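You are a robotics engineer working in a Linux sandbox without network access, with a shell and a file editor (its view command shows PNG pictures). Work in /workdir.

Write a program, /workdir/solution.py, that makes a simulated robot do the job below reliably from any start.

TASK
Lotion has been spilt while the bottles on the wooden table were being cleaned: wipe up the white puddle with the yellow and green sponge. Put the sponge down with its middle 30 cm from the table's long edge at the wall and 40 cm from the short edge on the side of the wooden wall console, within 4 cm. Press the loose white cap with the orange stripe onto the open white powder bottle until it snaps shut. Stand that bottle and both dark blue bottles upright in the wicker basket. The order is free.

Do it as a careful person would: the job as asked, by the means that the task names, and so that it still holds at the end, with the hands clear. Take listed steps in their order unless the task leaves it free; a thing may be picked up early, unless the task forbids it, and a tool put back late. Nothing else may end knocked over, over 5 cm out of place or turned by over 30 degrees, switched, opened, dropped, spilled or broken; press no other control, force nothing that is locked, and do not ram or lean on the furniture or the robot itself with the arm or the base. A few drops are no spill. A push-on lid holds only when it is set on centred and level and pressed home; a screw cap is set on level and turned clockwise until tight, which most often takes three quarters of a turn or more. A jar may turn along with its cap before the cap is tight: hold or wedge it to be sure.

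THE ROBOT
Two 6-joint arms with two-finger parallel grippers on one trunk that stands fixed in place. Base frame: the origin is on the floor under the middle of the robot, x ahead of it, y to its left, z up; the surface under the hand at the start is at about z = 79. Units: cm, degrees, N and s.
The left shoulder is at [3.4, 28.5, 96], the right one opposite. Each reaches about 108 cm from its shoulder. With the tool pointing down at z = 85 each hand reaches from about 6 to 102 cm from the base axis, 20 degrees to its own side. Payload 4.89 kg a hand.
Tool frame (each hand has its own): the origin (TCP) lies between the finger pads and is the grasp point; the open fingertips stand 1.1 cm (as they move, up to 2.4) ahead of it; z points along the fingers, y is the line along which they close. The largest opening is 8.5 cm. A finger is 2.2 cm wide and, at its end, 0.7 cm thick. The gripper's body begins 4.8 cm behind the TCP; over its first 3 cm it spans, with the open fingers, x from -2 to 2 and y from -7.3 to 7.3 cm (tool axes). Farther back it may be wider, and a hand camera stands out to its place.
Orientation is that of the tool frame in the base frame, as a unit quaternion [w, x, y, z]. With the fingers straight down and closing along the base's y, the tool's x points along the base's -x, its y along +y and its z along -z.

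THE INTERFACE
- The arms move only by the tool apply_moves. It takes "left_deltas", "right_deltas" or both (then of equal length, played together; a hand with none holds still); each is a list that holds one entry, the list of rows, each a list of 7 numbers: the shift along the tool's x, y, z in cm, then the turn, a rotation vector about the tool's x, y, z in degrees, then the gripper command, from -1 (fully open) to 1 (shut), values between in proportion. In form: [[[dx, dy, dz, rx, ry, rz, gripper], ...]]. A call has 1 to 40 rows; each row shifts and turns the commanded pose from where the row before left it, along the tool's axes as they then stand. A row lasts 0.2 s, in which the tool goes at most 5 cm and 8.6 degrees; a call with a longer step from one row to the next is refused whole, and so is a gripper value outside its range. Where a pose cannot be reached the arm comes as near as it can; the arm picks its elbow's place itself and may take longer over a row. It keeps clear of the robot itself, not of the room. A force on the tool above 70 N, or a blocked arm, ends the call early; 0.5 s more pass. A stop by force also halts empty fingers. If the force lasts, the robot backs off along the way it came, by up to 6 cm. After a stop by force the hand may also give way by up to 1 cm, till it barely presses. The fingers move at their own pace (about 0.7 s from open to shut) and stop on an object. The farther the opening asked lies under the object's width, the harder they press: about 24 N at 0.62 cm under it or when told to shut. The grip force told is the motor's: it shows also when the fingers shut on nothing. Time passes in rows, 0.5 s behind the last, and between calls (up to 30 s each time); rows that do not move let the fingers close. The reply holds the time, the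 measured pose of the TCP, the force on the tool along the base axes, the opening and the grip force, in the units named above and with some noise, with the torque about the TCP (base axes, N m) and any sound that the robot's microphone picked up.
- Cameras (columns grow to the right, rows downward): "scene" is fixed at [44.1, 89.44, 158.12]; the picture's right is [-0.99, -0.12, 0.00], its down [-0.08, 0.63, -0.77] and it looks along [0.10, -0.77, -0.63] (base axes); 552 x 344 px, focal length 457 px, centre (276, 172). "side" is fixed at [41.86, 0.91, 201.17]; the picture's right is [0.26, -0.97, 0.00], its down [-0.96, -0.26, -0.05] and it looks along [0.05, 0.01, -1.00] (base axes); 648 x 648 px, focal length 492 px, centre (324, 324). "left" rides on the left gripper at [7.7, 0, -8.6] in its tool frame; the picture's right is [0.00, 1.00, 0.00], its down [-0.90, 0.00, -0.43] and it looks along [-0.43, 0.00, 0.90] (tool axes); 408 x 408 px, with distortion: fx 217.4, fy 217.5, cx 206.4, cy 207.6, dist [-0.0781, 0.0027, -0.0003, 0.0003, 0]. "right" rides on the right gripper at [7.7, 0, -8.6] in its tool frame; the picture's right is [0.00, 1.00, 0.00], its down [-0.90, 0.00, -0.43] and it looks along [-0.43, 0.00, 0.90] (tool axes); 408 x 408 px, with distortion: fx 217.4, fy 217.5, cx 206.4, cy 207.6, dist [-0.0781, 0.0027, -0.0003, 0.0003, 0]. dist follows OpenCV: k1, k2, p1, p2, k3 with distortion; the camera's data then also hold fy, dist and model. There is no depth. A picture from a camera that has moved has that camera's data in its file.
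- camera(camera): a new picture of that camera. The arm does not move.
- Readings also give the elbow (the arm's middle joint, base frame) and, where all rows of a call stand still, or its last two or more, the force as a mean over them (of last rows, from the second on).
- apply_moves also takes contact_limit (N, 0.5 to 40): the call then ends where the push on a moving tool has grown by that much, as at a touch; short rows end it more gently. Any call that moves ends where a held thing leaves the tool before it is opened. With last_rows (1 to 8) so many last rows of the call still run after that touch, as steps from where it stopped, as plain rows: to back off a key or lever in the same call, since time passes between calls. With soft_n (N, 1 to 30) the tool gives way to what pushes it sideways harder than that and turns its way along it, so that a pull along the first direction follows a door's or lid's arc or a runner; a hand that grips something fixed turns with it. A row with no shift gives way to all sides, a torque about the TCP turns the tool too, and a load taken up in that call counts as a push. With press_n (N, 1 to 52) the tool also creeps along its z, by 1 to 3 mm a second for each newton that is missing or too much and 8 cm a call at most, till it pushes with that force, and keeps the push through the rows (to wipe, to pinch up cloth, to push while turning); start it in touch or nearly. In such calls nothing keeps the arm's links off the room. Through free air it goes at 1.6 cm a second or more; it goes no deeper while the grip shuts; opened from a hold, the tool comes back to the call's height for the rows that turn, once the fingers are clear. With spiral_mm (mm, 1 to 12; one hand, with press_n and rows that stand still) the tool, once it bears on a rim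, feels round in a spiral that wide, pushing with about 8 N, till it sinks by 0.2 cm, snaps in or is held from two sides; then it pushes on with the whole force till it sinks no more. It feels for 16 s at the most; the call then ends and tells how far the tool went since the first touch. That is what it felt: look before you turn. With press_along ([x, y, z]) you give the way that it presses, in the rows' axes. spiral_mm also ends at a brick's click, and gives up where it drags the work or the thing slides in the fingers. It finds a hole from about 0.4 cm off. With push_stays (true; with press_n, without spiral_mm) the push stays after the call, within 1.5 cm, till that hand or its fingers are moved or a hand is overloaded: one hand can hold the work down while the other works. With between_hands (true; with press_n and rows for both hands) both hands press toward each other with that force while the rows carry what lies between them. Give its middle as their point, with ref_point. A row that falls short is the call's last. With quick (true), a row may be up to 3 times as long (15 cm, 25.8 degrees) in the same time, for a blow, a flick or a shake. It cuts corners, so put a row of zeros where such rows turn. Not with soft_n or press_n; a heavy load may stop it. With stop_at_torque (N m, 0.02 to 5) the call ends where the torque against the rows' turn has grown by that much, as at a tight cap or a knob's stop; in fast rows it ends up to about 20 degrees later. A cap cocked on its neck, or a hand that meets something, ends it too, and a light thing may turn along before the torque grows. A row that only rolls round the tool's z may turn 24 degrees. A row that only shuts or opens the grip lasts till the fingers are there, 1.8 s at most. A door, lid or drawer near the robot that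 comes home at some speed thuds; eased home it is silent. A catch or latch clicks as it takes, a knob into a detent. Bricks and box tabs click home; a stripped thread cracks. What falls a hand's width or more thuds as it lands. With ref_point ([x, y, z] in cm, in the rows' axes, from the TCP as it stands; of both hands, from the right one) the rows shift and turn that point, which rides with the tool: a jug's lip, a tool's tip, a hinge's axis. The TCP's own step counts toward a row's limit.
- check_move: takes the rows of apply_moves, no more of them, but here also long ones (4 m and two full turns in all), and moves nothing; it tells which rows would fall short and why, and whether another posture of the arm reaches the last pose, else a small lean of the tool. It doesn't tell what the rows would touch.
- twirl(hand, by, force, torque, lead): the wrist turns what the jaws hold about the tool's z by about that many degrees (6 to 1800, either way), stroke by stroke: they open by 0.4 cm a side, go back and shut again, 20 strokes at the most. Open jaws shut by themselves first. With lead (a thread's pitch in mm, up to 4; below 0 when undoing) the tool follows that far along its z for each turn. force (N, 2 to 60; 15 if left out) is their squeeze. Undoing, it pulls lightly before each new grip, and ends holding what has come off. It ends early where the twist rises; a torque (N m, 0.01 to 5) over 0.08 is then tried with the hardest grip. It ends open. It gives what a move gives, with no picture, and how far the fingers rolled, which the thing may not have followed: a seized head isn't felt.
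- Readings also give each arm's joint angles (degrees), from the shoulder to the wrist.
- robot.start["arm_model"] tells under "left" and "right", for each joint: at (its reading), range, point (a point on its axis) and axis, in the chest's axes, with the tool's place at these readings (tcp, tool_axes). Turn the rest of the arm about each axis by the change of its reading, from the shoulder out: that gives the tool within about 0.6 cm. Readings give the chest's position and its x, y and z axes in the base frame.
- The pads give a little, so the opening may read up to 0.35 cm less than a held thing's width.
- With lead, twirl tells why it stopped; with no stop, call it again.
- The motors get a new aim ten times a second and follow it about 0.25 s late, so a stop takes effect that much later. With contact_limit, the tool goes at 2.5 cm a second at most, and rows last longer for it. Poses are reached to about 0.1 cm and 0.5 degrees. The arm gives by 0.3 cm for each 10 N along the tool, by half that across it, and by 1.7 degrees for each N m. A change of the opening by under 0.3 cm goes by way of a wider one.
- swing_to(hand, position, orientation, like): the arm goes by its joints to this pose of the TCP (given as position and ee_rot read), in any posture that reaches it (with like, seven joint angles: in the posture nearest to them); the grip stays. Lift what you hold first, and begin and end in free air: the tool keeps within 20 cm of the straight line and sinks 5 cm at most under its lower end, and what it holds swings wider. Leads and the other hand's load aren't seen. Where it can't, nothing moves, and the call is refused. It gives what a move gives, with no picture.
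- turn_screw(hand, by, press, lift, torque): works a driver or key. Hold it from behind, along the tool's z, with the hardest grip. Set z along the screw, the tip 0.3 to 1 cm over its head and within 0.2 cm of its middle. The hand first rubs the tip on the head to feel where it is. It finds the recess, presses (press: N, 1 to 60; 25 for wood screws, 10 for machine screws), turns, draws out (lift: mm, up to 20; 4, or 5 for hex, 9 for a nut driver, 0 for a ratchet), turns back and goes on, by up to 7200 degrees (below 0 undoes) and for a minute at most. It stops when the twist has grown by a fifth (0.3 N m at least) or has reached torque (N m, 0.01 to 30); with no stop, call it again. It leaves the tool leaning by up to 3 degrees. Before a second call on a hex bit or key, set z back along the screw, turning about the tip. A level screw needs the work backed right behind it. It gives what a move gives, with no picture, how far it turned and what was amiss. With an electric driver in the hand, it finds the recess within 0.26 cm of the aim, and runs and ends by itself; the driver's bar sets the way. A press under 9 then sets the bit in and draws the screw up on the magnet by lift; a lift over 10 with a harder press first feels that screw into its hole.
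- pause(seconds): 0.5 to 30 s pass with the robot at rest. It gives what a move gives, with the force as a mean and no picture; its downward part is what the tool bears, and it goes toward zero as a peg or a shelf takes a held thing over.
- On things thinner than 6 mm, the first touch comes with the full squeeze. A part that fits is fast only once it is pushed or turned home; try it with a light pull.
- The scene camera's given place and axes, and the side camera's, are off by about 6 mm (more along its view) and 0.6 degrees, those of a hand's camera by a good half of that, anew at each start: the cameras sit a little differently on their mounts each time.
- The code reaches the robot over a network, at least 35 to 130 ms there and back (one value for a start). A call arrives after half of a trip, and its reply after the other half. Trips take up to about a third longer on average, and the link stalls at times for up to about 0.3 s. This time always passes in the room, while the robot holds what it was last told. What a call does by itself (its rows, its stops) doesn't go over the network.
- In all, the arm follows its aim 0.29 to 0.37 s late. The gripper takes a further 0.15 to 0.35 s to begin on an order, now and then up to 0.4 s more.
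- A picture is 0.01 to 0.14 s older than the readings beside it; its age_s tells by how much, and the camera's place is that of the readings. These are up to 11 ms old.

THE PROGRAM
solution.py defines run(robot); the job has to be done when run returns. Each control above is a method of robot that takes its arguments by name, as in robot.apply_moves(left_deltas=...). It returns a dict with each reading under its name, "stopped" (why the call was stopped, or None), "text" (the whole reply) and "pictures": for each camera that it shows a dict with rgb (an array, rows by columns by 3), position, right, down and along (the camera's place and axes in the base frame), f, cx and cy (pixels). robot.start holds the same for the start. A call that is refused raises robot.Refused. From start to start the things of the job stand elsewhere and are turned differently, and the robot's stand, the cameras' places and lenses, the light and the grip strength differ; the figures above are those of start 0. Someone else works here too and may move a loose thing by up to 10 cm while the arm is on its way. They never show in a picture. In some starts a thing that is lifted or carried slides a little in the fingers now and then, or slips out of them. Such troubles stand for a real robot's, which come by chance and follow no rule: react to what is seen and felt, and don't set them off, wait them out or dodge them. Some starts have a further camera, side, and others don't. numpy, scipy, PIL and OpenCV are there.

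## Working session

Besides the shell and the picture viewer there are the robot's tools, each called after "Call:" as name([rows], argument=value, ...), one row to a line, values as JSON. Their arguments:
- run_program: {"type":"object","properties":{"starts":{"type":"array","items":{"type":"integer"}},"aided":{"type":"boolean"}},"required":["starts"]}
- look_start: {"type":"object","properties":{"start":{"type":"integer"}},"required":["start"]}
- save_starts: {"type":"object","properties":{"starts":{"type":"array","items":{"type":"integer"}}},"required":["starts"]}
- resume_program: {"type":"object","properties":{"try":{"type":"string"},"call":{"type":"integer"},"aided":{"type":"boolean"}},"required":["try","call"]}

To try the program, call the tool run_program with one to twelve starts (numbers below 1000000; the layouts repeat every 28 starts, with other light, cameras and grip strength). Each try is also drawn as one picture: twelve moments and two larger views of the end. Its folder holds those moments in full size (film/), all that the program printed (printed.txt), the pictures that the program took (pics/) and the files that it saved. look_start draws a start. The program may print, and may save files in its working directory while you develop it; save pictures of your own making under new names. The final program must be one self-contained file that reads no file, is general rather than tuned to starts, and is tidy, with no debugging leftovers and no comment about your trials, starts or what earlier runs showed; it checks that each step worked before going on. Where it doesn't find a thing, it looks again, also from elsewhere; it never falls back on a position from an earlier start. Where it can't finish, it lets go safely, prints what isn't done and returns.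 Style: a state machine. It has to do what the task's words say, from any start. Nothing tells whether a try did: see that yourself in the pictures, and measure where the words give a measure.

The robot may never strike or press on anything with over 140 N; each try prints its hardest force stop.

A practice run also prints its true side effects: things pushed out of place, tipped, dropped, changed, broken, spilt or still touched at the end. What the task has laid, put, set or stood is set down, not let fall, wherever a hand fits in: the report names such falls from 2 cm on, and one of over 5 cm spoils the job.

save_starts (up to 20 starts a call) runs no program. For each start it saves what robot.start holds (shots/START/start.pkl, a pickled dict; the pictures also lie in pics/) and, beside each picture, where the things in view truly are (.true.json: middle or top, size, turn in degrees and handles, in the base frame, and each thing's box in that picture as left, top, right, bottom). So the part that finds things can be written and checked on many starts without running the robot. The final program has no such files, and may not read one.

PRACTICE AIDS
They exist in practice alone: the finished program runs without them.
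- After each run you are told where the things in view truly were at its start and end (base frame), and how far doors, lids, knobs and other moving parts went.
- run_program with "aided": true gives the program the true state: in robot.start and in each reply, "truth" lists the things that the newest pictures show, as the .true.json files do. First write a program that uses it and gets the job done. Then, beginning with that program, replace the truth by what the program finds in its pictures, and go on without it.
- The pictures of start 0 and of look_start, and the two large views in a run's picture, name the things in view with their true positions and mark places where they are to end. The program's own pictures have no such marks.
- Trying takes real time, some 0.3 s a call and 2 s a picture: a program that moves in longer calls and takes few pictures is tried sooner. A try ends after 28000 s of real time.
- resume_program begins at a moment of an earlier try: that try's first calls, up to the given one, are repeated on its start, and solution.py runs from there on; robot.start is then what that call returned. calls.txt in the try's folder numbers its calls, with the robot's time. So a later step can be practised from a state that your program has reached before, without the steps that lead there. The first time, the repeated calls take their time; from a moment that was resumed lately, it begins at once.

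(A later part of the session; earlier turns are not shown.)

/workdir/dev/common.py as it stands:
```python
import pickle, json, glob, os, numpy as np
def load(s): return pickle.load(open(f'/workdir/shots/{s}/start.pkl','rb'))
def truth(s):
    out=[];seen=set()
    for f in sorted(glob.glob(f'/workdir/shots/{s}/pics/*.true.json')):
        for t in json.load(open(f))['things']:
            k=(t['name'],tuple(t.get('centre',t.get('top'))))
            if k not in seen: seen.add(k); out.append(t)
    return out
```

View /workdir/dev/m1.png

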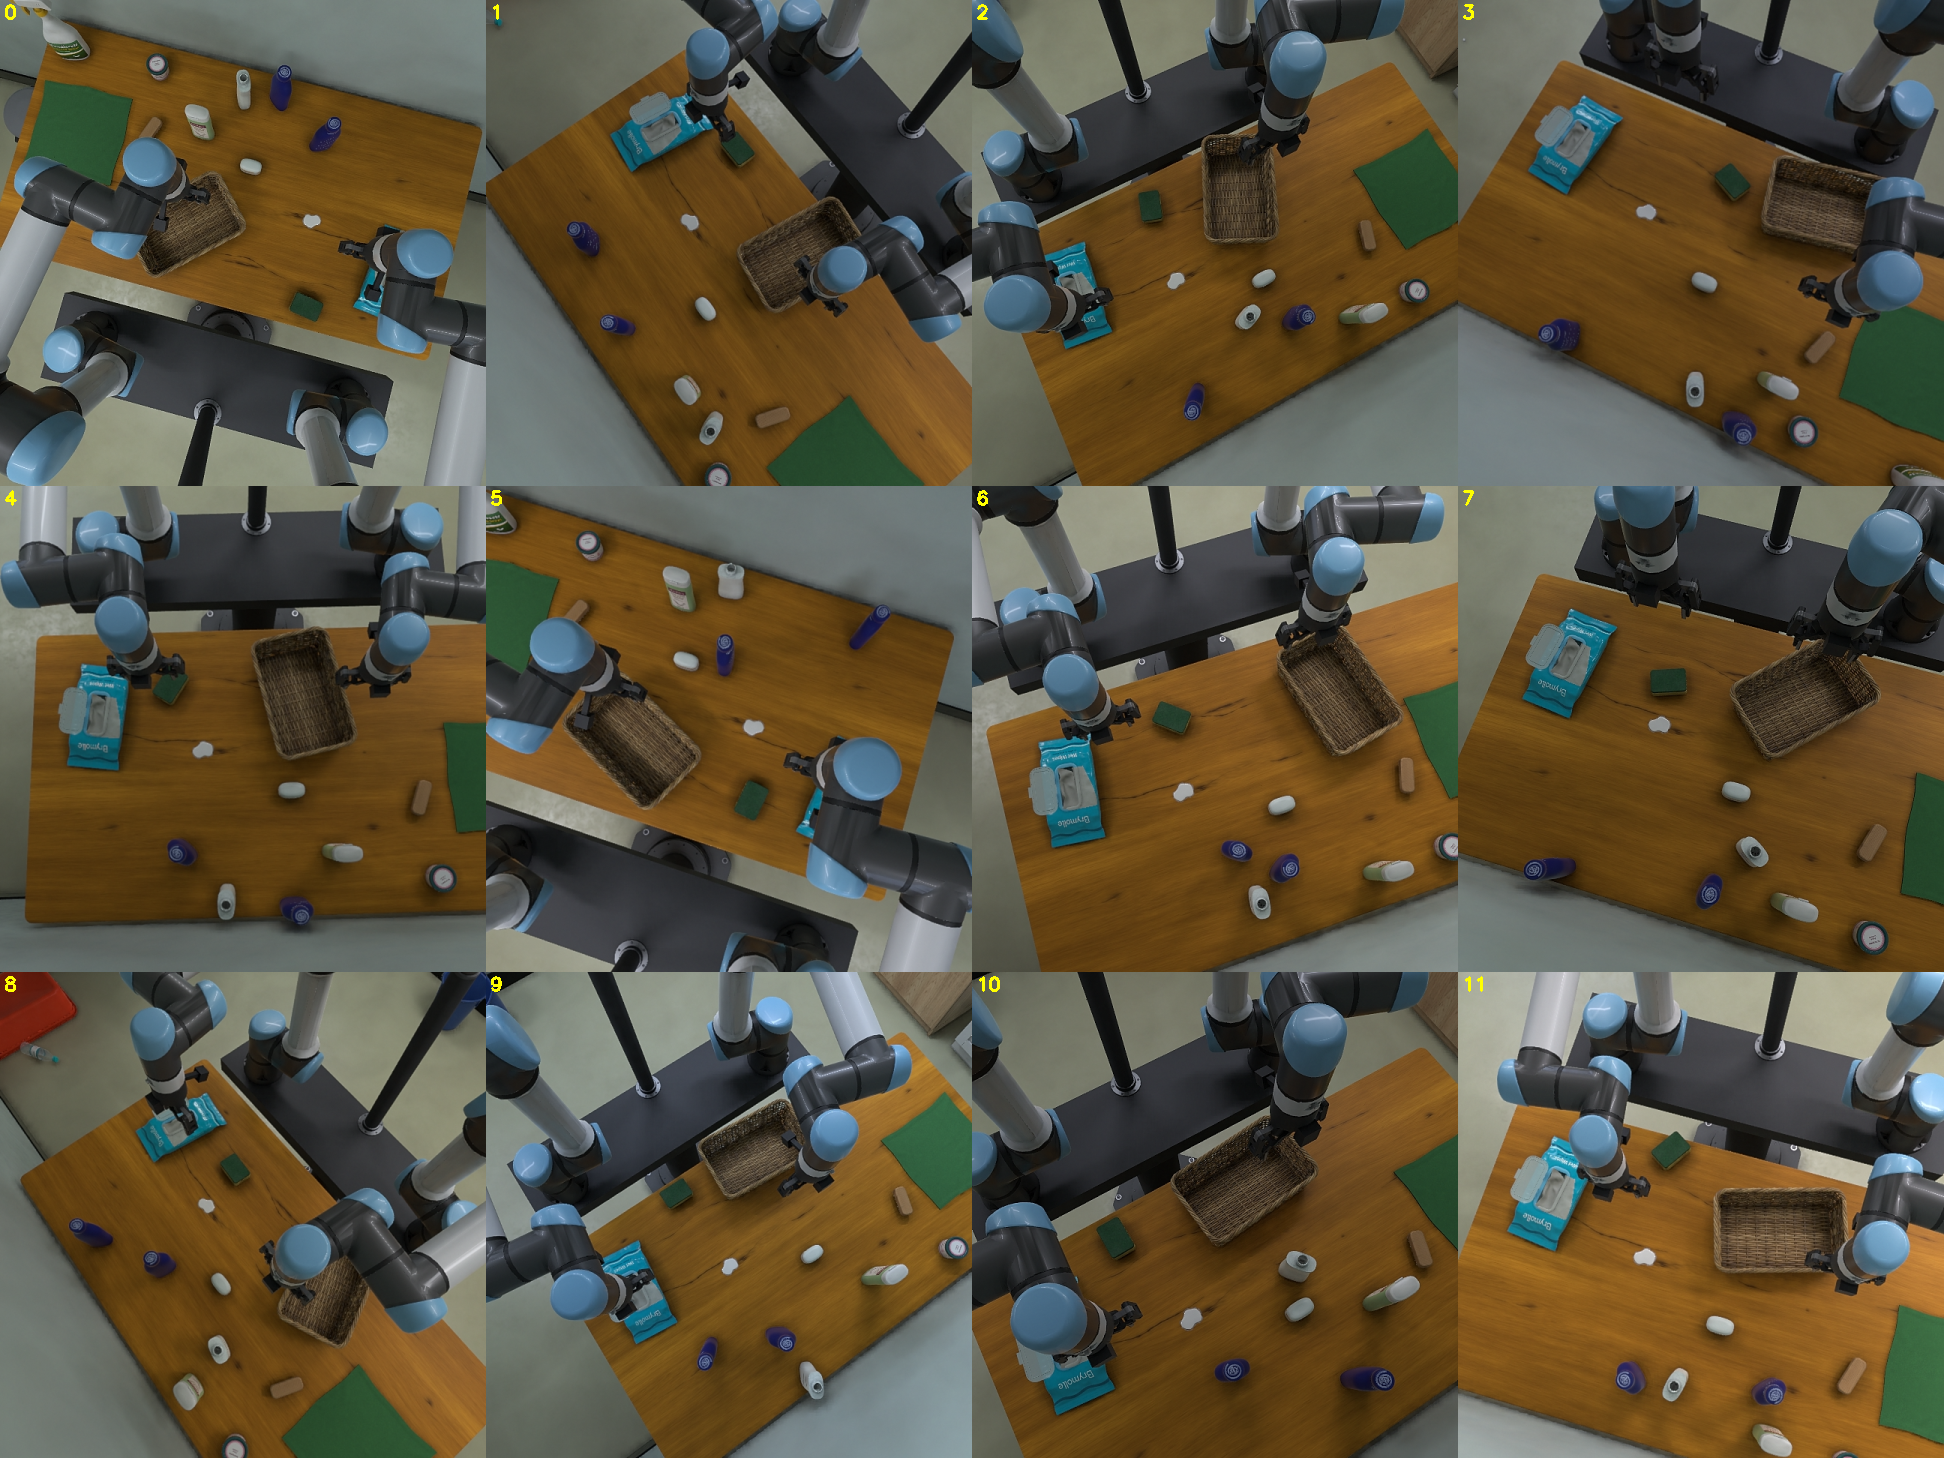

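View /workdir/dev/m3.png

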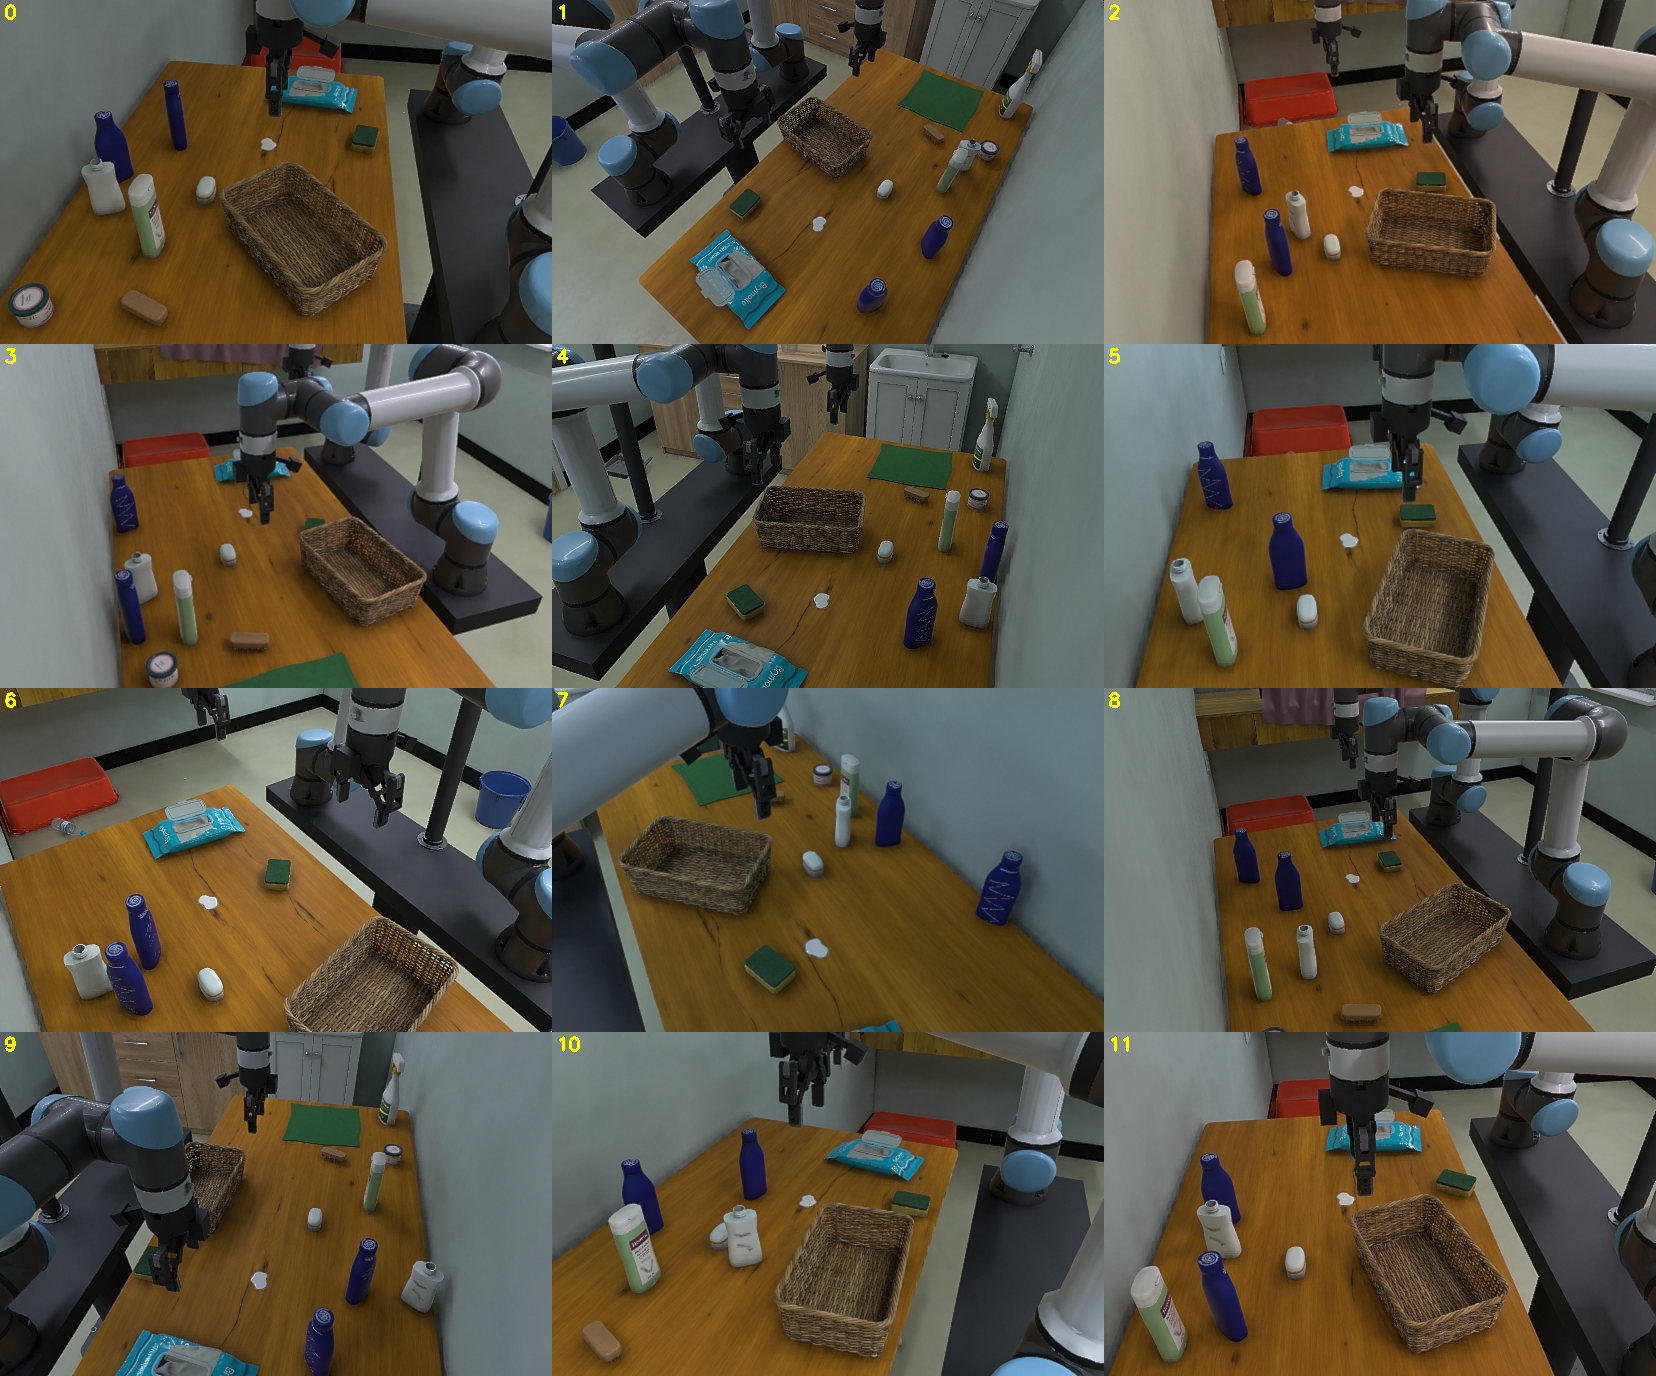

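View /workdir/dev/m2.png

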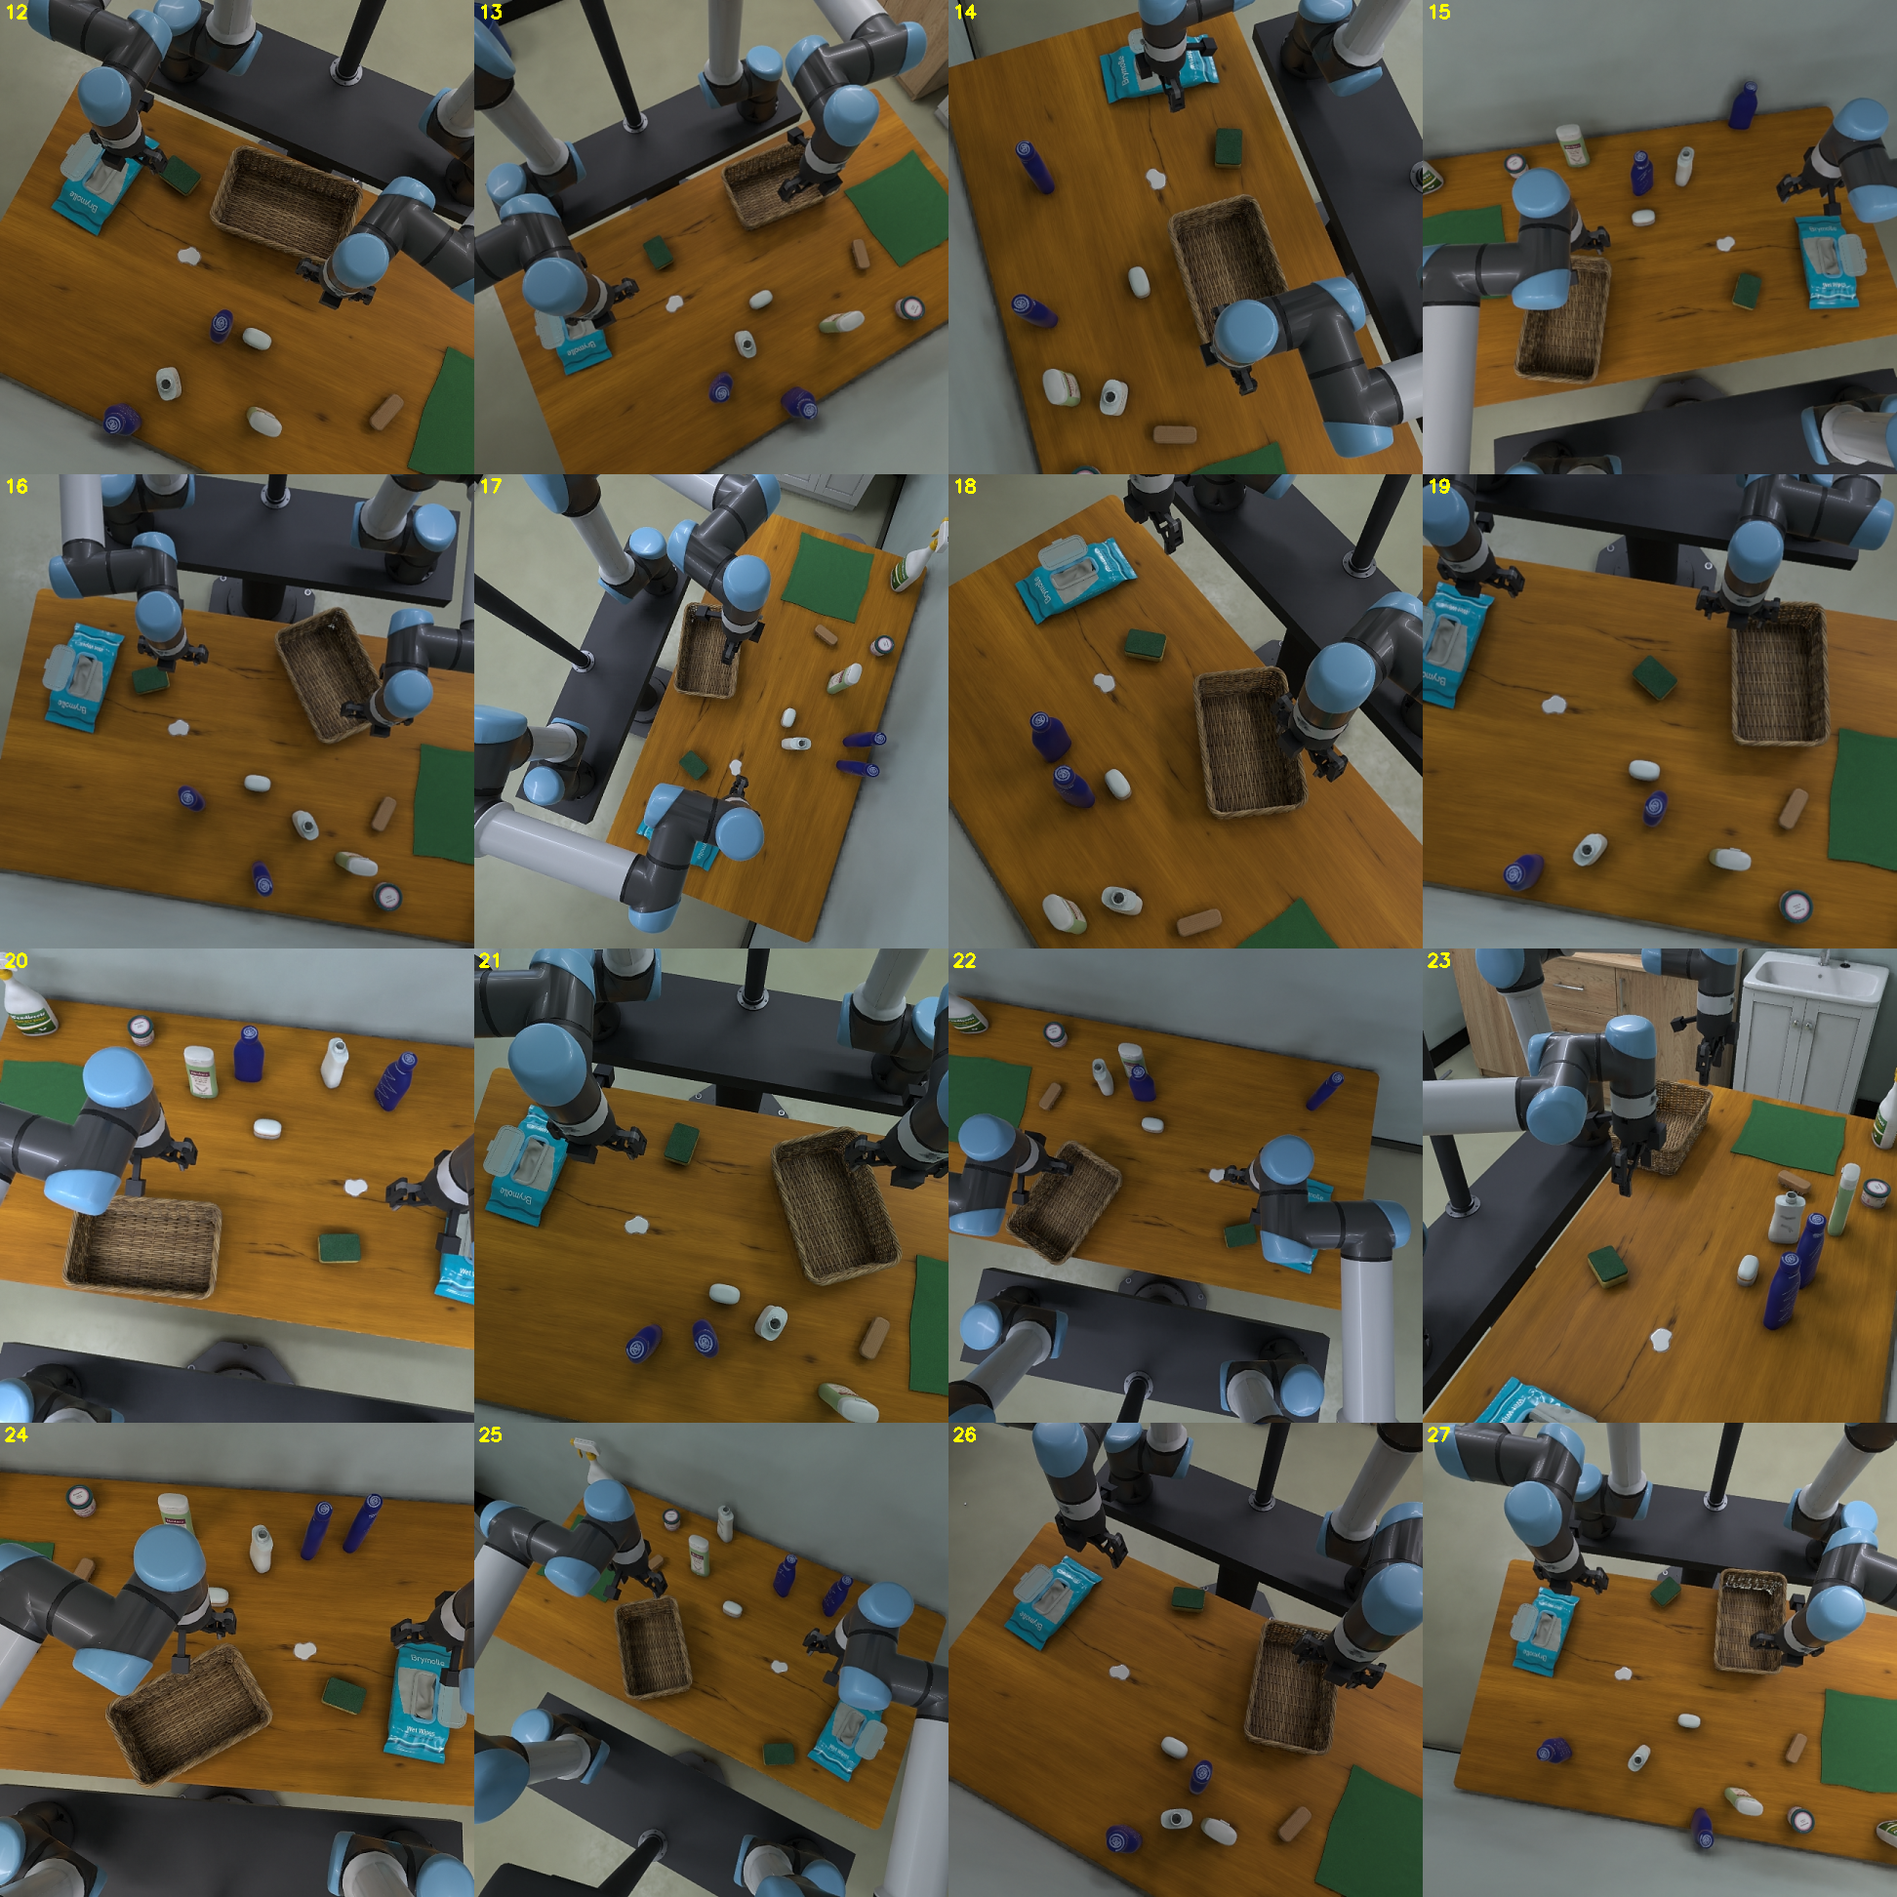

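```bash
cd /workdir; cat > solution.py <<'E'
import time, os, numpy as np
def run(robot):
    print(os.getcwd(), os.listdir('.'), [a for a in dir(robot) if not a.startswith('_')])
    print(robot.start.keys()); print(robot.start.get('truth'))
    def show(r,t):
        print('--- wall',round(time.time()-t,2),'pics',list(r.get('pictures',{})),list(r.keys())); print(r['text'])
    t=time.time(); r=robot.apply_moves(left_deltas=[[[0,0,-2,0,0,0,-1]]*5]); show(r,t)
    t=time.time(); r=robot.apply_moves(right_deltas=[[[0,0,-2,0,0,0,-1]]*5]); show(r,t)
    t=time.time(); r=robot.camera(camera='left'); show(r,t)
    t=time.time(); r=robot.camera(camera='scene'); show(r,t)
    t=time.time(); r=robot.pause(seconds=1); show(r,t)
    t=time.time(); r=robot.check_move(left_deltas=[[[-60,0,0,0,0,0,-1]]]); show(r,t); print(r)
    t=time.time(); r=robot.swing_to(hand='left',position=[50,40,125],orientation=[0,0,1,0]); show(r,t)
    t=time.time(); r=robot.apply_moves(left_deltas=[[[0,0,0,0,0,4,0]]*20]); show(r,t)
    t=time.time(); r=robot.apply_moves(left_deltas=[[[0,0,0,0,0,0,1]]]); show(r,t)
    t=time.time(); r=robot.apply_moves(left_deltas=[[[0,0,0,0,0,0,0.5]]]); show(r,t)
    t=time.time(); r=robot.apply_moves(left_deltas=[[[0,0,0,0,0,0,-0.5]]]); show(r,t)
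E
```

```text
(no output)
```

Call:
run_program(starts=[0], aided=true)

```text
start 0: the program ran to its end; ended at 16 s after 11 calls; force stops 0; side effects: sponge was laid on the spill, not wiped over it; picture: runs/003_start0/film.png
truly, at the start (base frame, cm): sponge middle [32.3, -21.9, 80.6]; wooden table top [65.0, 10.0, 79.0], turned -90.0 degrees; powder bottle middle [94.0, 15.3, 86.3], turned 23.0 degrees; wicker basket middle [47.6, 21.7, 84.5], turned 133.0 degrees; lotion bottle middle [96.3, 3.8, 88.4], turned 50.0 degrees; lotion bottle middle [85.4, -13.5, 88.4], turned -64.0 degrees; flip lid middle [79.2, 25.2, 96.9], turned to -0.0 degrees (shut 0.0, open 150.0); wet wipe middle [50.1, -44.5, 82.6], its own corners [[44.1, -41.8, 81.6], [56.2, -43.3, 81.6], [56.6, -39.7, 82.7], [45.4, -40.7, 83.1]], 47% lying open; lotion bottle middle [79.2, 25.2, 87.7], turned -90.0 degrees; wet wipes pack middle [49.7, -45.8, 81.2], turned -7.0 degrees; wipes lid middle [48.9, -52.1, 84.5], turned to 163.2 degrees (shut 0.0, open 172.0); bottle cap middle [85.4, -13.5, 97.5], turned -64.0 degrees; bottle cap middle [72.0, 7.0, 81.0], turned -90.0 degrees
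truly, at the end (base frame, cm): sponge middle [32.3, -21.9, 80.6]; wooden table top [65.0, 10.0, 79.0], turned -90.0 degrees; powder bottle middle [94.0, 15.3, 86.3], turned 23.0 degrees; wicker basket middle [47.6, 21.7, 84.5], turned 133.0 degrees; lotion bottle middle [96.3, 3.8, 88.4], turned 50.0 degrees; lotion bottle middle [85.4, -13.5, 88.4], turned -64.0 degrees; flip lid middle [79.2, 25.2, 96.9], turned to -0.0 degrees (shut 0.0, open 150.0)
truly, parts that move: flip lid turns from 0 (shut) to 150 (open) degrees: -0 at the start, -0 to -0 on the way, -0 at the end; wipes lid turns from 0 (shut) to 172 (open) degrees: 163.2 at the start, 163.2 to 163.2 on the way, 163.2 at the end
ean force', 'left_wrist_torque', 'left_finger_gap', 'left_grip_force', 'left_joint angles', 'left_elbow', 'right_position', 'right_ee_rot', 'right_force', 'right_mean force', 'right_wrist_torque', 'right_finger_gap', 'right_grip_force', 'right_joint angles', 'right_elbow', "left joints allow a turn about the tool's z of", 'chest position', 'chest axes', 'truth', 'pictures']
time: 14.1
left_position: [50.01, 40.03, 125.01]
left_ee_rot: [0.0, 0.643, 0.766, -0.001]
left_force: [0.2, 0.1, 0.0]
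left_mean force: [0.13, -0.16, -0.07]
left_wrist_torque: [0.02, 0.0, 0.06]
left_finger_gap: 2.08
left_grip_force: 0.1
left_joint angles: [-15.1, -7.5, 0.0, 81.1, 73.4, 89.9, -95.2]
left_elbow: [0.82, 39.91, 138.37]
right_position: [49.93, -25.49, 126.16]
right_ee_rot: [0.0, 0.0, 1.0, 0.0]
right_force: [-0.4, 0.1, 0.0]
right_mean force: [0.15, 0.37, 0.15]
right_wrist_torque: [-0.01, -0.01, 0.01]
right_finger_gap: 8.51
right_grip_force: 0.0
right_joint angles: [4.0, -3.2, 0.0, 75.5, 72.3, 90.0, 4.0]
right_elbow: [3.63, -41.44, 138.34]
left joints allow a turn about the tool's z of: [80.0, -270.0]
chest position: [-0.0, -0.01, 95.99]
chest axes: [[1.0, 0.0, 0.0], [0.0, 1.0, 0.0], [0.0, 0.0, 1.0]]
--- wall 1.6 pics [] ['stopped', 'text', 'time', 'left_position', 'left_ee_rot', 'left_force', 'left_mean force', 'left_wrist_torque', 'left_finger_gap', 'left_grip_force', 'left_joint angles', 'left_elbow', 'right_position', 'right_ee_rot', 'right_force', 'right_mean force', 'right_wrist_torque', 'right_finger_gap', 'right_grip_force', 'right_joint angles', 'right_elbow', "left joints allow a turn about the tool's z of", 'chest position', 'chest axes', 'truth', 'pictures']
time: 15.7
left_position: [50.01, 40.03, 125.01]
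left_ee_rot: [0.0, 0.643, 0.766, -0.001]
left_force: [0.4, -0.2, 0.4]
left_mean force: [-0.12, 0.01, 0.15]
left_wrist_torque: [0.0, 0.01, 0.01]
left_finger_gap: 6.43
left_grip_force: 0.0
left_joint angles: [-15.1, -7.6, 0.0, 81.1, 73.4, 89.9, -95.2]
left_elbow: [0.82, 39.91, 138.37]
right_position: [49.93, -25.49, 126.16]
right_ee_rot: [0.0, 0.0, 1.0, 0.0]
right_force: [-0.1, 0.1, -0.3]
right_mean force: [0.16, -0.02, -0.14]
right_wrist_torque: [0.01, 0.01, -0.02]
right_finger_gap: 8.51
right_grip_force: 0.1
right_joint angles: [4.0, -3.2, 0.0, 75.5, 72.3, 90.0, 4.0]
right_elbow: [3.63, -41.44, 138.34]
left joints allow a turn about the tool's z of: [80.0, -270.0]
chest position: [-0.0, -0.01, 95.99]
chest axes: [[1.0, 0.0, 0.0], [0.0, 1.0, 0.0], [0.0, 0.0, 1.0]]
```

```bash
cd /workdir; ls -R runs/003_start0 | head -60; cat runs/003_start0/calls.txt; grep -v -E '^(left_|right_|chest)' runs/003_start0/printed.txt | cut -c1-420 | head -70
```

```text
runs/003_start0:
calls.txt
film
film.png
pics
printed.txt
solution.py

runs/003_start0/film:
00_0s.png
01_0s.png
02_4s.png
03_4s.png
04_4s.png
05_4s.png
06_11s.png
07_11s.png
08_11s.png
09_11s.png
10_16s.png
11_16s.png

runs/003_start0/pics:
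000_left.json
000_left.png
000_right.json
000_right.png
000_scene.json
000_scene.png
000_side.json
000_side.png
003_left.json
003_left.png
004_scene.json
004_scene.png
1 1.7 s apply_moves
2 3.4 s apply_moves
3 3.5 s camera
4 3.5 s camera
5 5.1 s pause
6 5.2 s check_move
7 6.6 s swing_to
8 11.3 s apply_moves
9 12.8 s apply_moves
10 14.1 s apply_moves
11 15.7 s apply_moves
/workdir/runs/003_start0 ['.link', 'solution.py', 'printed.txt', 'pics'] ['Refused', 'start']
dict_keys(['stopped', 'text', 'time', 'left_position', 'left_ee_rot', 'left_force', 'left_wrist_torque', 'left_finger_gap', 'left_grip_force', 'left_joint angles', 'left_elbow', 'right_position', 'right_ee_rot', 'right_force', 'right_wrist_torque', 'right_finger_gap', 'right_grip_force', 'right_joint angles', 'right_elbow', 'chest position', 'chest axes', 'truth', 'pictures', 'arm_model'])
[{'name': 'sponge', 'centre': [32.3, -21.9, 80.6], 'corners': [[36.0, -18.0, 80.7], [30.0, -17.0, 79.3], [28.6, -25.9, 79.3], [34.6, -26.8, 79.3]], 'top_z': 82.2}, {'name': 'wooden table', 'top': [65.0, 10.0, 79.0], 'size': [146.0, 76.0], 'yaw': -90.0}, {'name': 'powder bottle', 'centre': [94.0, 15.3, 86.3], 'size': [7.3, 4.2, 14.7], 'yaw': 23.0, 'tilt': 0, 'foot_top_z': [79.0, 93.7]}, {'name': 'wicker basket', 'cent
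--- wall 2.37 pics [] ['stopped', 'text', 'time', 'left_position', 'left_ee_rot', 'left_force', 'left_wrist_torque', 'left_finger_gap', 'left_grip_force', 'left_joint angles', 'left_elbow', 'right_position', 'right_ee_rot', 'right_force', 'right_wrist_torque', 'right_finger_gap', 'right_grip_force', 'right_joint angles', 'right_elbow', "left joints allow a turn about the tool's z of", 'chest position', 'chest axes', 
time: 1.7
left joints allow a turn about the tool's z of: [180.0, -160.0]
--- wall 2.07 pics [] ['stopped', 'text', 'time', 'left_position', 'left_ee_rot', 'left_force', 'left_wrist_torque', 'left_finger_gap', 'left_grip_force', 'left_joint angles', 'left_elbow', 'right_position', 'right_ee_rot', 'right_force', 'right_wrist_torque', 'right_finger_gap', 'right_grip_force', 'right_joint angles', 'right_elbow', "right joints allow a turn about the tool's z of", 'chest position', 'chest axes',
time: 3.4
right joints allow a turn about the tool's z of: [170.0, -180.0]
--- wall 1.13 pics ['left'] ['stopped', 'text', 'taken', 'truth', 'pictures']
taken
--- wall 0.75 pics ['scene'] ['stopped', 'text', 'taken', 'truth', 'pictures']
taken
--- wall 1.64 pics [] ['stopped', 'text', 'time', 'left_position', 'left_ee_rot', 'left_force', 'left_mean force', 'left_wrist_torque', 'left_finger_gap', 'left_grip_force', 'left_joint angles', 'left_elbow', 'right_position', 'right_ee_rot', 'right_force', 'right_mean force', 'right_wrist_torque', 'right_finger_gap', 'right_grip_force', 'right_joint angles', 'right_elbow', 'chest position', 'chest axes', 'truth', 'p
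time: 5.1
--- wall 0.32 pics [] ['stopped', 'text', 'left hand would fall short', 'truth', 'pictures']
left hand would fall short: row 1 (row 1: joint 3 at its end (1 is at the shoulder); short by 38.1 cm and 0.0 degrees; no clear posture reaches the last pose from here)
{'stopped': None, 'text': 'left hand would fall short: row 1 (row 1: joint 3 at its end (1 is at the shoulder); short by 38.1 cm and 0.0 degrees; no clear posture reaches the last pose from here)', 'left hand would fall short': 'row 1 (row 1: joint 3 at its end (1 is at the shoulder); short by 38.1 cm and 0.0 degrees; no clear posture reaches the last pose from here)', 'truth': [{'name': 'sponge', 'centre': [32.3, -2
--- wall 1.78 pics [] ['stopped', 'text', 'time', 'left_position', 'left_ee_rot', 'left_force', 'left_wrist_torque', 'left_finger_gap', 'left_grip_force', 'left_joint angles', 'left_elbow', 'right_position', 'right_ee_rot', 'right_force', 'right_wrist_torque', 'right_finger_gap', 'right_grip_force', 'right_joint angles', 'right_elbow', 'chest position', 'chest axes', 'truth', 'pictures']
time: 6.6
--- wall 5.28 pics [] ['stopped', 'text', 'time', 'left_position', 'left_ee_rot', 'left_force', 'left_wrist_torque', 'left_finger_gap', 'left_grip_force', 'left_joint angles', 'left_elbow', 'right_position', 'right_ee_rot', 'right_force', 'right_wrist_torque', 'right_finger_gap', 'right_grip_force', 'right_joint angles', 'right_elbow', "left joints allow a turn about the tool's z of", 'chest position', 'chest axes', 
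time: 11.3
left joints allow a turn about the tool's z of: [80.0, -270.0]
--- wall 2.33 pics [] ['stopped', 'text', 'time', 'left_position', 'left_ee_rot', 'left_force', 'left_mean force', 'left_wrist_torque', 'left_finger_gap', 'left_grip_force', 'left_joint angles', 'left_elbow', 'right_position', 'right_ee_rot', 'right_force', 'right_mean force', 'right_wrist_torque', 'right_finger_gap', 'right_grip_force', 'right_joint angles', 'right_elbow', "left joints allow a turn about the tool's 
time: 12.8
left joints allow a turn about the tool's z of: [80.0, -270.0]
--- wall 1.54 pics [] ['stopped', 'text', 'time', 'left_position', 'left_ee_rot', 'left_force', 'left_mean force', 'left_wrist_torque', 'left_finger_gap', 'left_grip_force', 'left_joint angles', 'left_elbow', 'right_position', 'right_ee_rot', 'right_force', 'right_mean force', 'right_wrist_torque', 'right_finger_gap', 'right_grip_force', 'right_joint angles', 'right_elbow', "left joints allow a turn about the tool's 
time: 14.1
left joints allow a turn about the tool's z of: [80.0, -270.0]
--- wall 1.6 pics [] ['stopped', 'text', 'time', 'left_position', 'left_ee_rot', 'left_force', 'left_mean force', 'left_wrist_torque', 'left_finger_gap', 'left_grip_force', 'left_joint angles', 'left_elbow', 'right_position', 'right_ee_rot', 'right_force', 'right_mean force', 'right_wrist_torque', 'right_finger_gap', 'right_grip_force', 'right_joint angles', 'right_elbow', "left joints allow a turn about the tool's z
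time: 15.7
left joints allow a turn about the tool's z of: [80.0, -270.0]
```

```bash
cd /workdir; cat > dev/lib0.py <<'E'
import numpy as np, pickle, time
from scipy.spatial.transform import Rotation as Rot
def pose(r,h):
    w,x,y,z=r[h+'_ee_rot']; return np.array(r[h+'_position'],float),Rot.from_quat([x,y,z,w]).as_matrix()
def tool(az,tilt,flip=False):
    R=Rot.from_euler('z',az,degrees=True).as_matrix()@Rot.from_euler('y',-tilt,degrees=True).as_matrix()@np.diag([-1.,1,-1])
    return R@np.diag([-1.,-1,1]) if flip else R
def ik(h,p,R):
    s=1 if h=='left' else -1
    M=np.diag([1,s,1.]); p=M@p; x=M@R[:,0]; z=M@R[:,2]
    W=p-24.21*z; d=W-[6,42,96]; rho=np.hypot(d[0],d[1])
    if rho<14: return None
    hd=np.arctan2(d[1],d[0])+np.arcsin(13.4/rho)
    e=np.array([np.cos(hd),np.sin(hd),0]);u=np.array([-e[1],e[0],0])
    a=np.cross(z,u); a/=np.linalg.norm(a)
    q5=np.arccos(-u@z); b=np.arctan2(-a[2],a@e)
    v=d-10*a; r=v@e; c=(r*r+v[2]**2-42.5**2-39.2**2)/(2*42.5*39.2)
    if abs(c)>1: return None
    q3=np.arccos(c); q2=np.arctan2(r,v[2])-np.arctan2(39.2*np.sin(q3),42.5+39.2*np.cos(q3))
    q6=np.arctan2(np.cross(-a,x)@-z,-a@x)
    return np.degrees([-hd,q2,q3,q2+q3-b,q5,q6])
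class Bot:
    def __init__(s,robot):
        s.robot=robot; s.r=robot.start; s.g={h:(-1 if s.r[h+'_finger_gap']>8.3 else 1) for h in('left','right')}; s.pics=[]; s.truth=robot.start.get('truth')
    def pose(s,h): return pose(s.r,h)
    def rows(s,h,p1,R1,step=4,turn=7):
        p,R=s.pose(h)
        if R1 is None: R1=R
        rv=Rot.from_matrix(R.T@R1).as_rotvec(); p1=np.array(p1,float)
        n=int(max(1,np.ceil(np.linalg.norm(p1-p)/step),np.ceil(np.degrees(np.linalg.norm(rv))/turn)))
        out=[]
        for i in range(n):
            Ri=R@Rot.from_rotvec(rv*i/n).as_matrix()
            out.append([*map(float,Ri.T@(p1-p)/n),*map(float,np.degrees(rv)/n),s.g[h]])
        return out
    def go(s,h,p1,R1=None,step=4,turn=7,**kw):
        rows=s.rows(h,p1,R1,step,turn)
        for i in range(0,len(rows),40):
            s.r=s.robot.apply_moves(**{h+'_deltas':[rows[i:i+40]]},**kw)
            if s.r['stopped']: break
        s.say(h,'go')
        return s.r
    def say(s,h,tag):
        r=s.r; print(tag,h,r['time'],r[h+'_position'],'F',r.get(h+'_mean force',r[h+'_force']),'T',r[h+'_wrist_torque'],'gap',r[h+'_finger_gap'],r[h+'_grip_force'],r['stopped'] or '',{k:v for k,v in r.items() if not k.startswith(('left','right','chest','t','pictures','stopped'))} or '')
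    def by(s,h,d,**kw): return s.go(h,s.pose(h)[0]+d,**kw)
    def grip(s,h,g):
        s.g[h]=g; s.r=s.robot.apply_moves(**{h+'_deltas':[[[0,0,0,0,0,0,g]]]}); s.say(h,'grip')
    def swing(s,h,p,R):
        q=ik(h,np.array(p,float),R); x,y,z,w=Rot.from_matrix(R).as_quat()
        s.r=s.robot.swing_to(hand=h,position=list(map(float,p)),orientation=[w,x,y,z],like=[q[0],q[1],0,*q[2:]])
        print('swing',h,np.round(q,1),s.r[h+'_joint angles'])
    def pic(s,c,tag=''):
        r=s.robot.camera(camera=c); p=dict(r['pictures'][c]); p['cam']=c; p['tag']=tag; p['truth']=r.get('truth')
        p['read']={k:v for k,v in s.r.items() if k not in('pictures','truth','text')}
        s.pics.append(p); return p
    def save(s): pickle.dump(s.pics,open('pics.pkl','wb'))
def cam_pose(target,az,elev,dist,flip=False):
    "tool pose whose camera looks at target from dist, view direction az, elev below the horizon"
    tilt=90-elev+(25.5 if flip else -25.5)
    R=tool(az,tilt,flip); al=R@np.array([-0.4304,0,0.9026])
    return np.array(target)-dist*al-R@np.array([7.7,0,-8.6]),R
E
python3 - <<'E'
import sys; sys.path.insert(0,'dev')
from common import *; from lib0 import *
for s in (0,3,7):
    st=load(s)
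    for h in('left','right'): print(np.round(ik(h,*pose(st,h)),1),st[h+'_joint angles'])
print({tuple(load(s)['chest position']) for s in range(40)})
print({tuple(t['top']+[t['yaw']]) for s in range(40) for t in truth(s) if t['name']=='wooden table'})
for s in (1,):
  for tg,az,el,d,fl in [((94.6,33.6,90),0,15,22,False),((94.6,33.6,90),-30,15,22,False),((94.6,33.6,90),20,15,22,False),((77,7,81),0,30,22,False)]:
    p,R=cam_pose(tg,az,el,d,fl); print(p.round(1),ik('left',p,R))
E
```

```text
[11.   1.3 85.4 86.7 90.  11. ] [10.9, 1.3, 0.0, 85.4, 86.7, 90.0, 10.9]
[ 4.  -5.7 92.6 86.9 90.   4. ] [4.0, -5.7, 0.0, 92.6, 86.9, 90.0, 4.0]
[-9.3 10.8 80.7 91.4 90.  -9.3] [-9.3, 10.8, 0.0, 80.7, 91.4, 90.0, -9.3]
[31.8 -3.  82.8 79.8 90.  31.8] [31.8, -3.0, 0.0, 82.8, 79.8, 90.0, 31.8]
[19.3 -2.4 79.  76.6 90.  19.3] [19.3, -2.4, 0.0, 79.0, 76.6, 90.0, 19.3]
[16.9 -5.3 82.8 77.6 90.  16.9] [16.9, -5.3, 0.0, 82.8, 77.6, 90.0, 16.9]
{(-0.0, -0.0, 96.01), (-0.0, -0.0, 96.0), (-0.0, 0.01, 96.03), (-0.01, -0.01, 96.0), (0.01, -0.01, 96.0), (-0.02, 0.01, 96.0), (-0.0, -0.0, 95.99), (0.01, -0.0, 95.98), (0.02, -0.01, 96.0), (0.01, 0.01, 96.02), (0.0, 0.01, 96.0), (-0.01, 0.0, 96.0), (-0.01, 0.02, 95.99), (0.02, 0.0, 95.98), (0.01, -0.0, 96.0), (0.01, 0.0, 96.01), (0.0, -0.01, 96.01), (-0.01, -0.02, 96.01), (0.01, 0.01, 95.98), (-0.01, 0.01, 95.98), (0.01, -0.02, 96.0), (-0.0, 0.02, 96.0), (0.0, 0.0, 95.98), (0.02, -0.0, 96.0), (-0.01, -0.0, 95.99), (0.01, 0.01, 96.01), (-0.02, 0.0, 96.01), (-0.0, -0.01, 95.99)}
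{(70.0, 15.0, 79.0, -90.0), (65.0, 10.0, 79.0, -90.0), (65.0, 15.0, 79.0, -90.0), (70.0, 10.0, 79.0, -90.0), (60.0, 10.0, 79.0, -90.0), (65.0, 5.0, 79.0, -90.0), (70.0, 5.0, 79.0, -90.0), (60.0, 5.0, 79.0, -90.0), (60.0, 15.0, 79.0, -90.0)}
[84.9 33.6 96. ] [ -4.7696783   35.00486359  97.95793223 182.36461317  86.37487761
  -3.10179996]
[86.2 38.5 96. ] [-17.02476155  36.04623014  93.41174616 168.05300066  56.1962648
 -34.87848219]
[85.5 30.3 96. ] [  4.21342657  38.23063933  91.38429576 176.49405284 108.17198836
  16.28078587]
[69.2  7.  89.3] [ 22.51044458  32.83955919 102.41330459 167.66501606 102.52406611
  18.8571021 ]
```

```bash
cd /workdir; cat > dev/e1.py <<'E'
def run(robot):
    b=Bot(robot); L,Rr='left','right'
    try:
        b.go(Rr,[45,-35,120],tool(0,0))
        # powder bottle close-ups
        P=np.array([78.5,26.8,0])
        for az in (0,-90):
            b.go(L,P+[0,0,108],tool(az,0)); b.pic(L,'pow top')
        b.go(L,P+[0,0,100],tool(-11,0)); b.pic(L,'pow top')
        b.go(L,[60,26,112])
        p,R=cam_pose(P+[0,0,89],-11,8,19); b.go(L,p+[0,0,15],R); b.go(L,p,R); b.pic(L,'pow side')
        b.by(L,[0,0,15])
        C=np.array([67,12,0.])
        b.go(L,C+[0,0,108],tool(-90,0)); b.pic(L,'cap')
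        b.go(L,C+[0,0,92]); b.pic(L,'cap')
        b.grip(L,-0.5)
        b.go(L,C+[0,0,82.3]); b.pic(L,'cap')
        b.grip(L,1); b.pic(L,'cap held')
        b.go(L,C+[0,0,112]); b.pic(L,'cap held')
        H=np.array([55,5,112.])
        b.go(L,H)
        p,R=cam_pose(H+[0,0,-1],60,0,17); b.go(Rr,p+[-5,-10,0],R); b.go(Rr,p,R); b.pic(Rr,'cap side')
        b.go(L,H,tool(-30,0)); b.pic(Rr,'cap side')
        b.go(L,H,tool(-120,0)); b.pic(Rr,'cap side')
        b.go(L,H,tool(-120,80)); b.pic(Rr,'cap under')
        b.go(L,H,tool(-120,55)); b.pic(Rr,'cap under')
        b.go(L,H,tool(-101,0))
        b.go(L,P+[0,0,108]); b.pic(L,'over')
        p,R=cam_pose(P+[0,0,93],40,10,28); b.go(Rr,p+[0,0,8],R); b.go(Rr,p,R)
        b.go(L,P+[0,0,99]); b.pic(L,'over'); b.pic(Rr,'over')
        b.go(L,P+[0,0,97.5]); b.pic(Rr,'over')
        for k in range(22):
            r=b.by(L,[0,0,-0.25]); print(r.get('sound'), [l for l in r['text'].split('\n') if not l.startswith(('left','right','chest','time'))])
            if k%3==0: b.pic(Rr,'press')
            if abs(r['left_force'][2])>45: break
        b.pic(Rr,'pressed'); print(b.pic(L,'pressed')['truth'])
        b.by(L,[0,0,4],step=0.5); print(b.pic(Rr,'lift')['truth'])
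    finally: b.save()
E
cat dev/lib0.py dev/e1.py > solution.py; python3 - <<'E'
import sys; sys.path.insert(0,'dev')
from lib0 import *
P=np.array([78.5,26.8,0]);H=np.array([55,5,112.])
for h,(p,R) in [('left',cam_pose(P+[0,0,89],-11,8,19)),('right',cam_pose(H+[0,0,-1],60,0,17)),('right',cam_pose(P+[0,0,93],40,10,28)),('left',(H,tool(-120,80))),('left',(P+[0,0,108],tool(-90,0)))]:
    print(p.round(1),ik(h,p,R))
E
```

```text
[71.2 28.2 93.3] [ -4.40904076  29.06643116 123.23717748 207.83147188  77.19871698
  -8.6496614 ]
[ 5.200e+01 -1.000e-01  1.142e+02] [ 14.53549191   2.32299047 121.92714515 180.0312559   49.95587631
 -23.63172367]
[66.2 16.5 99.1] [ 33.41073467  38.17186677  90.20453174 182.69668245  84.63957754
  -3.83761586]
[ 55.   5. 112.] [   2.75961303   27.60662279   74.35701819   33.03156915   28.88552239
 -161.36086318]
[ 78.5  26.8 108. ] [  1.41897728  33.83589818  54.83685497  88.67275315  90.
 -88.58102272]
```

```bash
cd /workdir; sed -i 's/cam_pose(H+\[0,0,-1\],60,0,17)/cam_pose(H+[0,0,-1],60,0,23)/' dev/e1.py; cat dev/lib0.py dev/e1.py > solution.py
```

```text
(no output)
```

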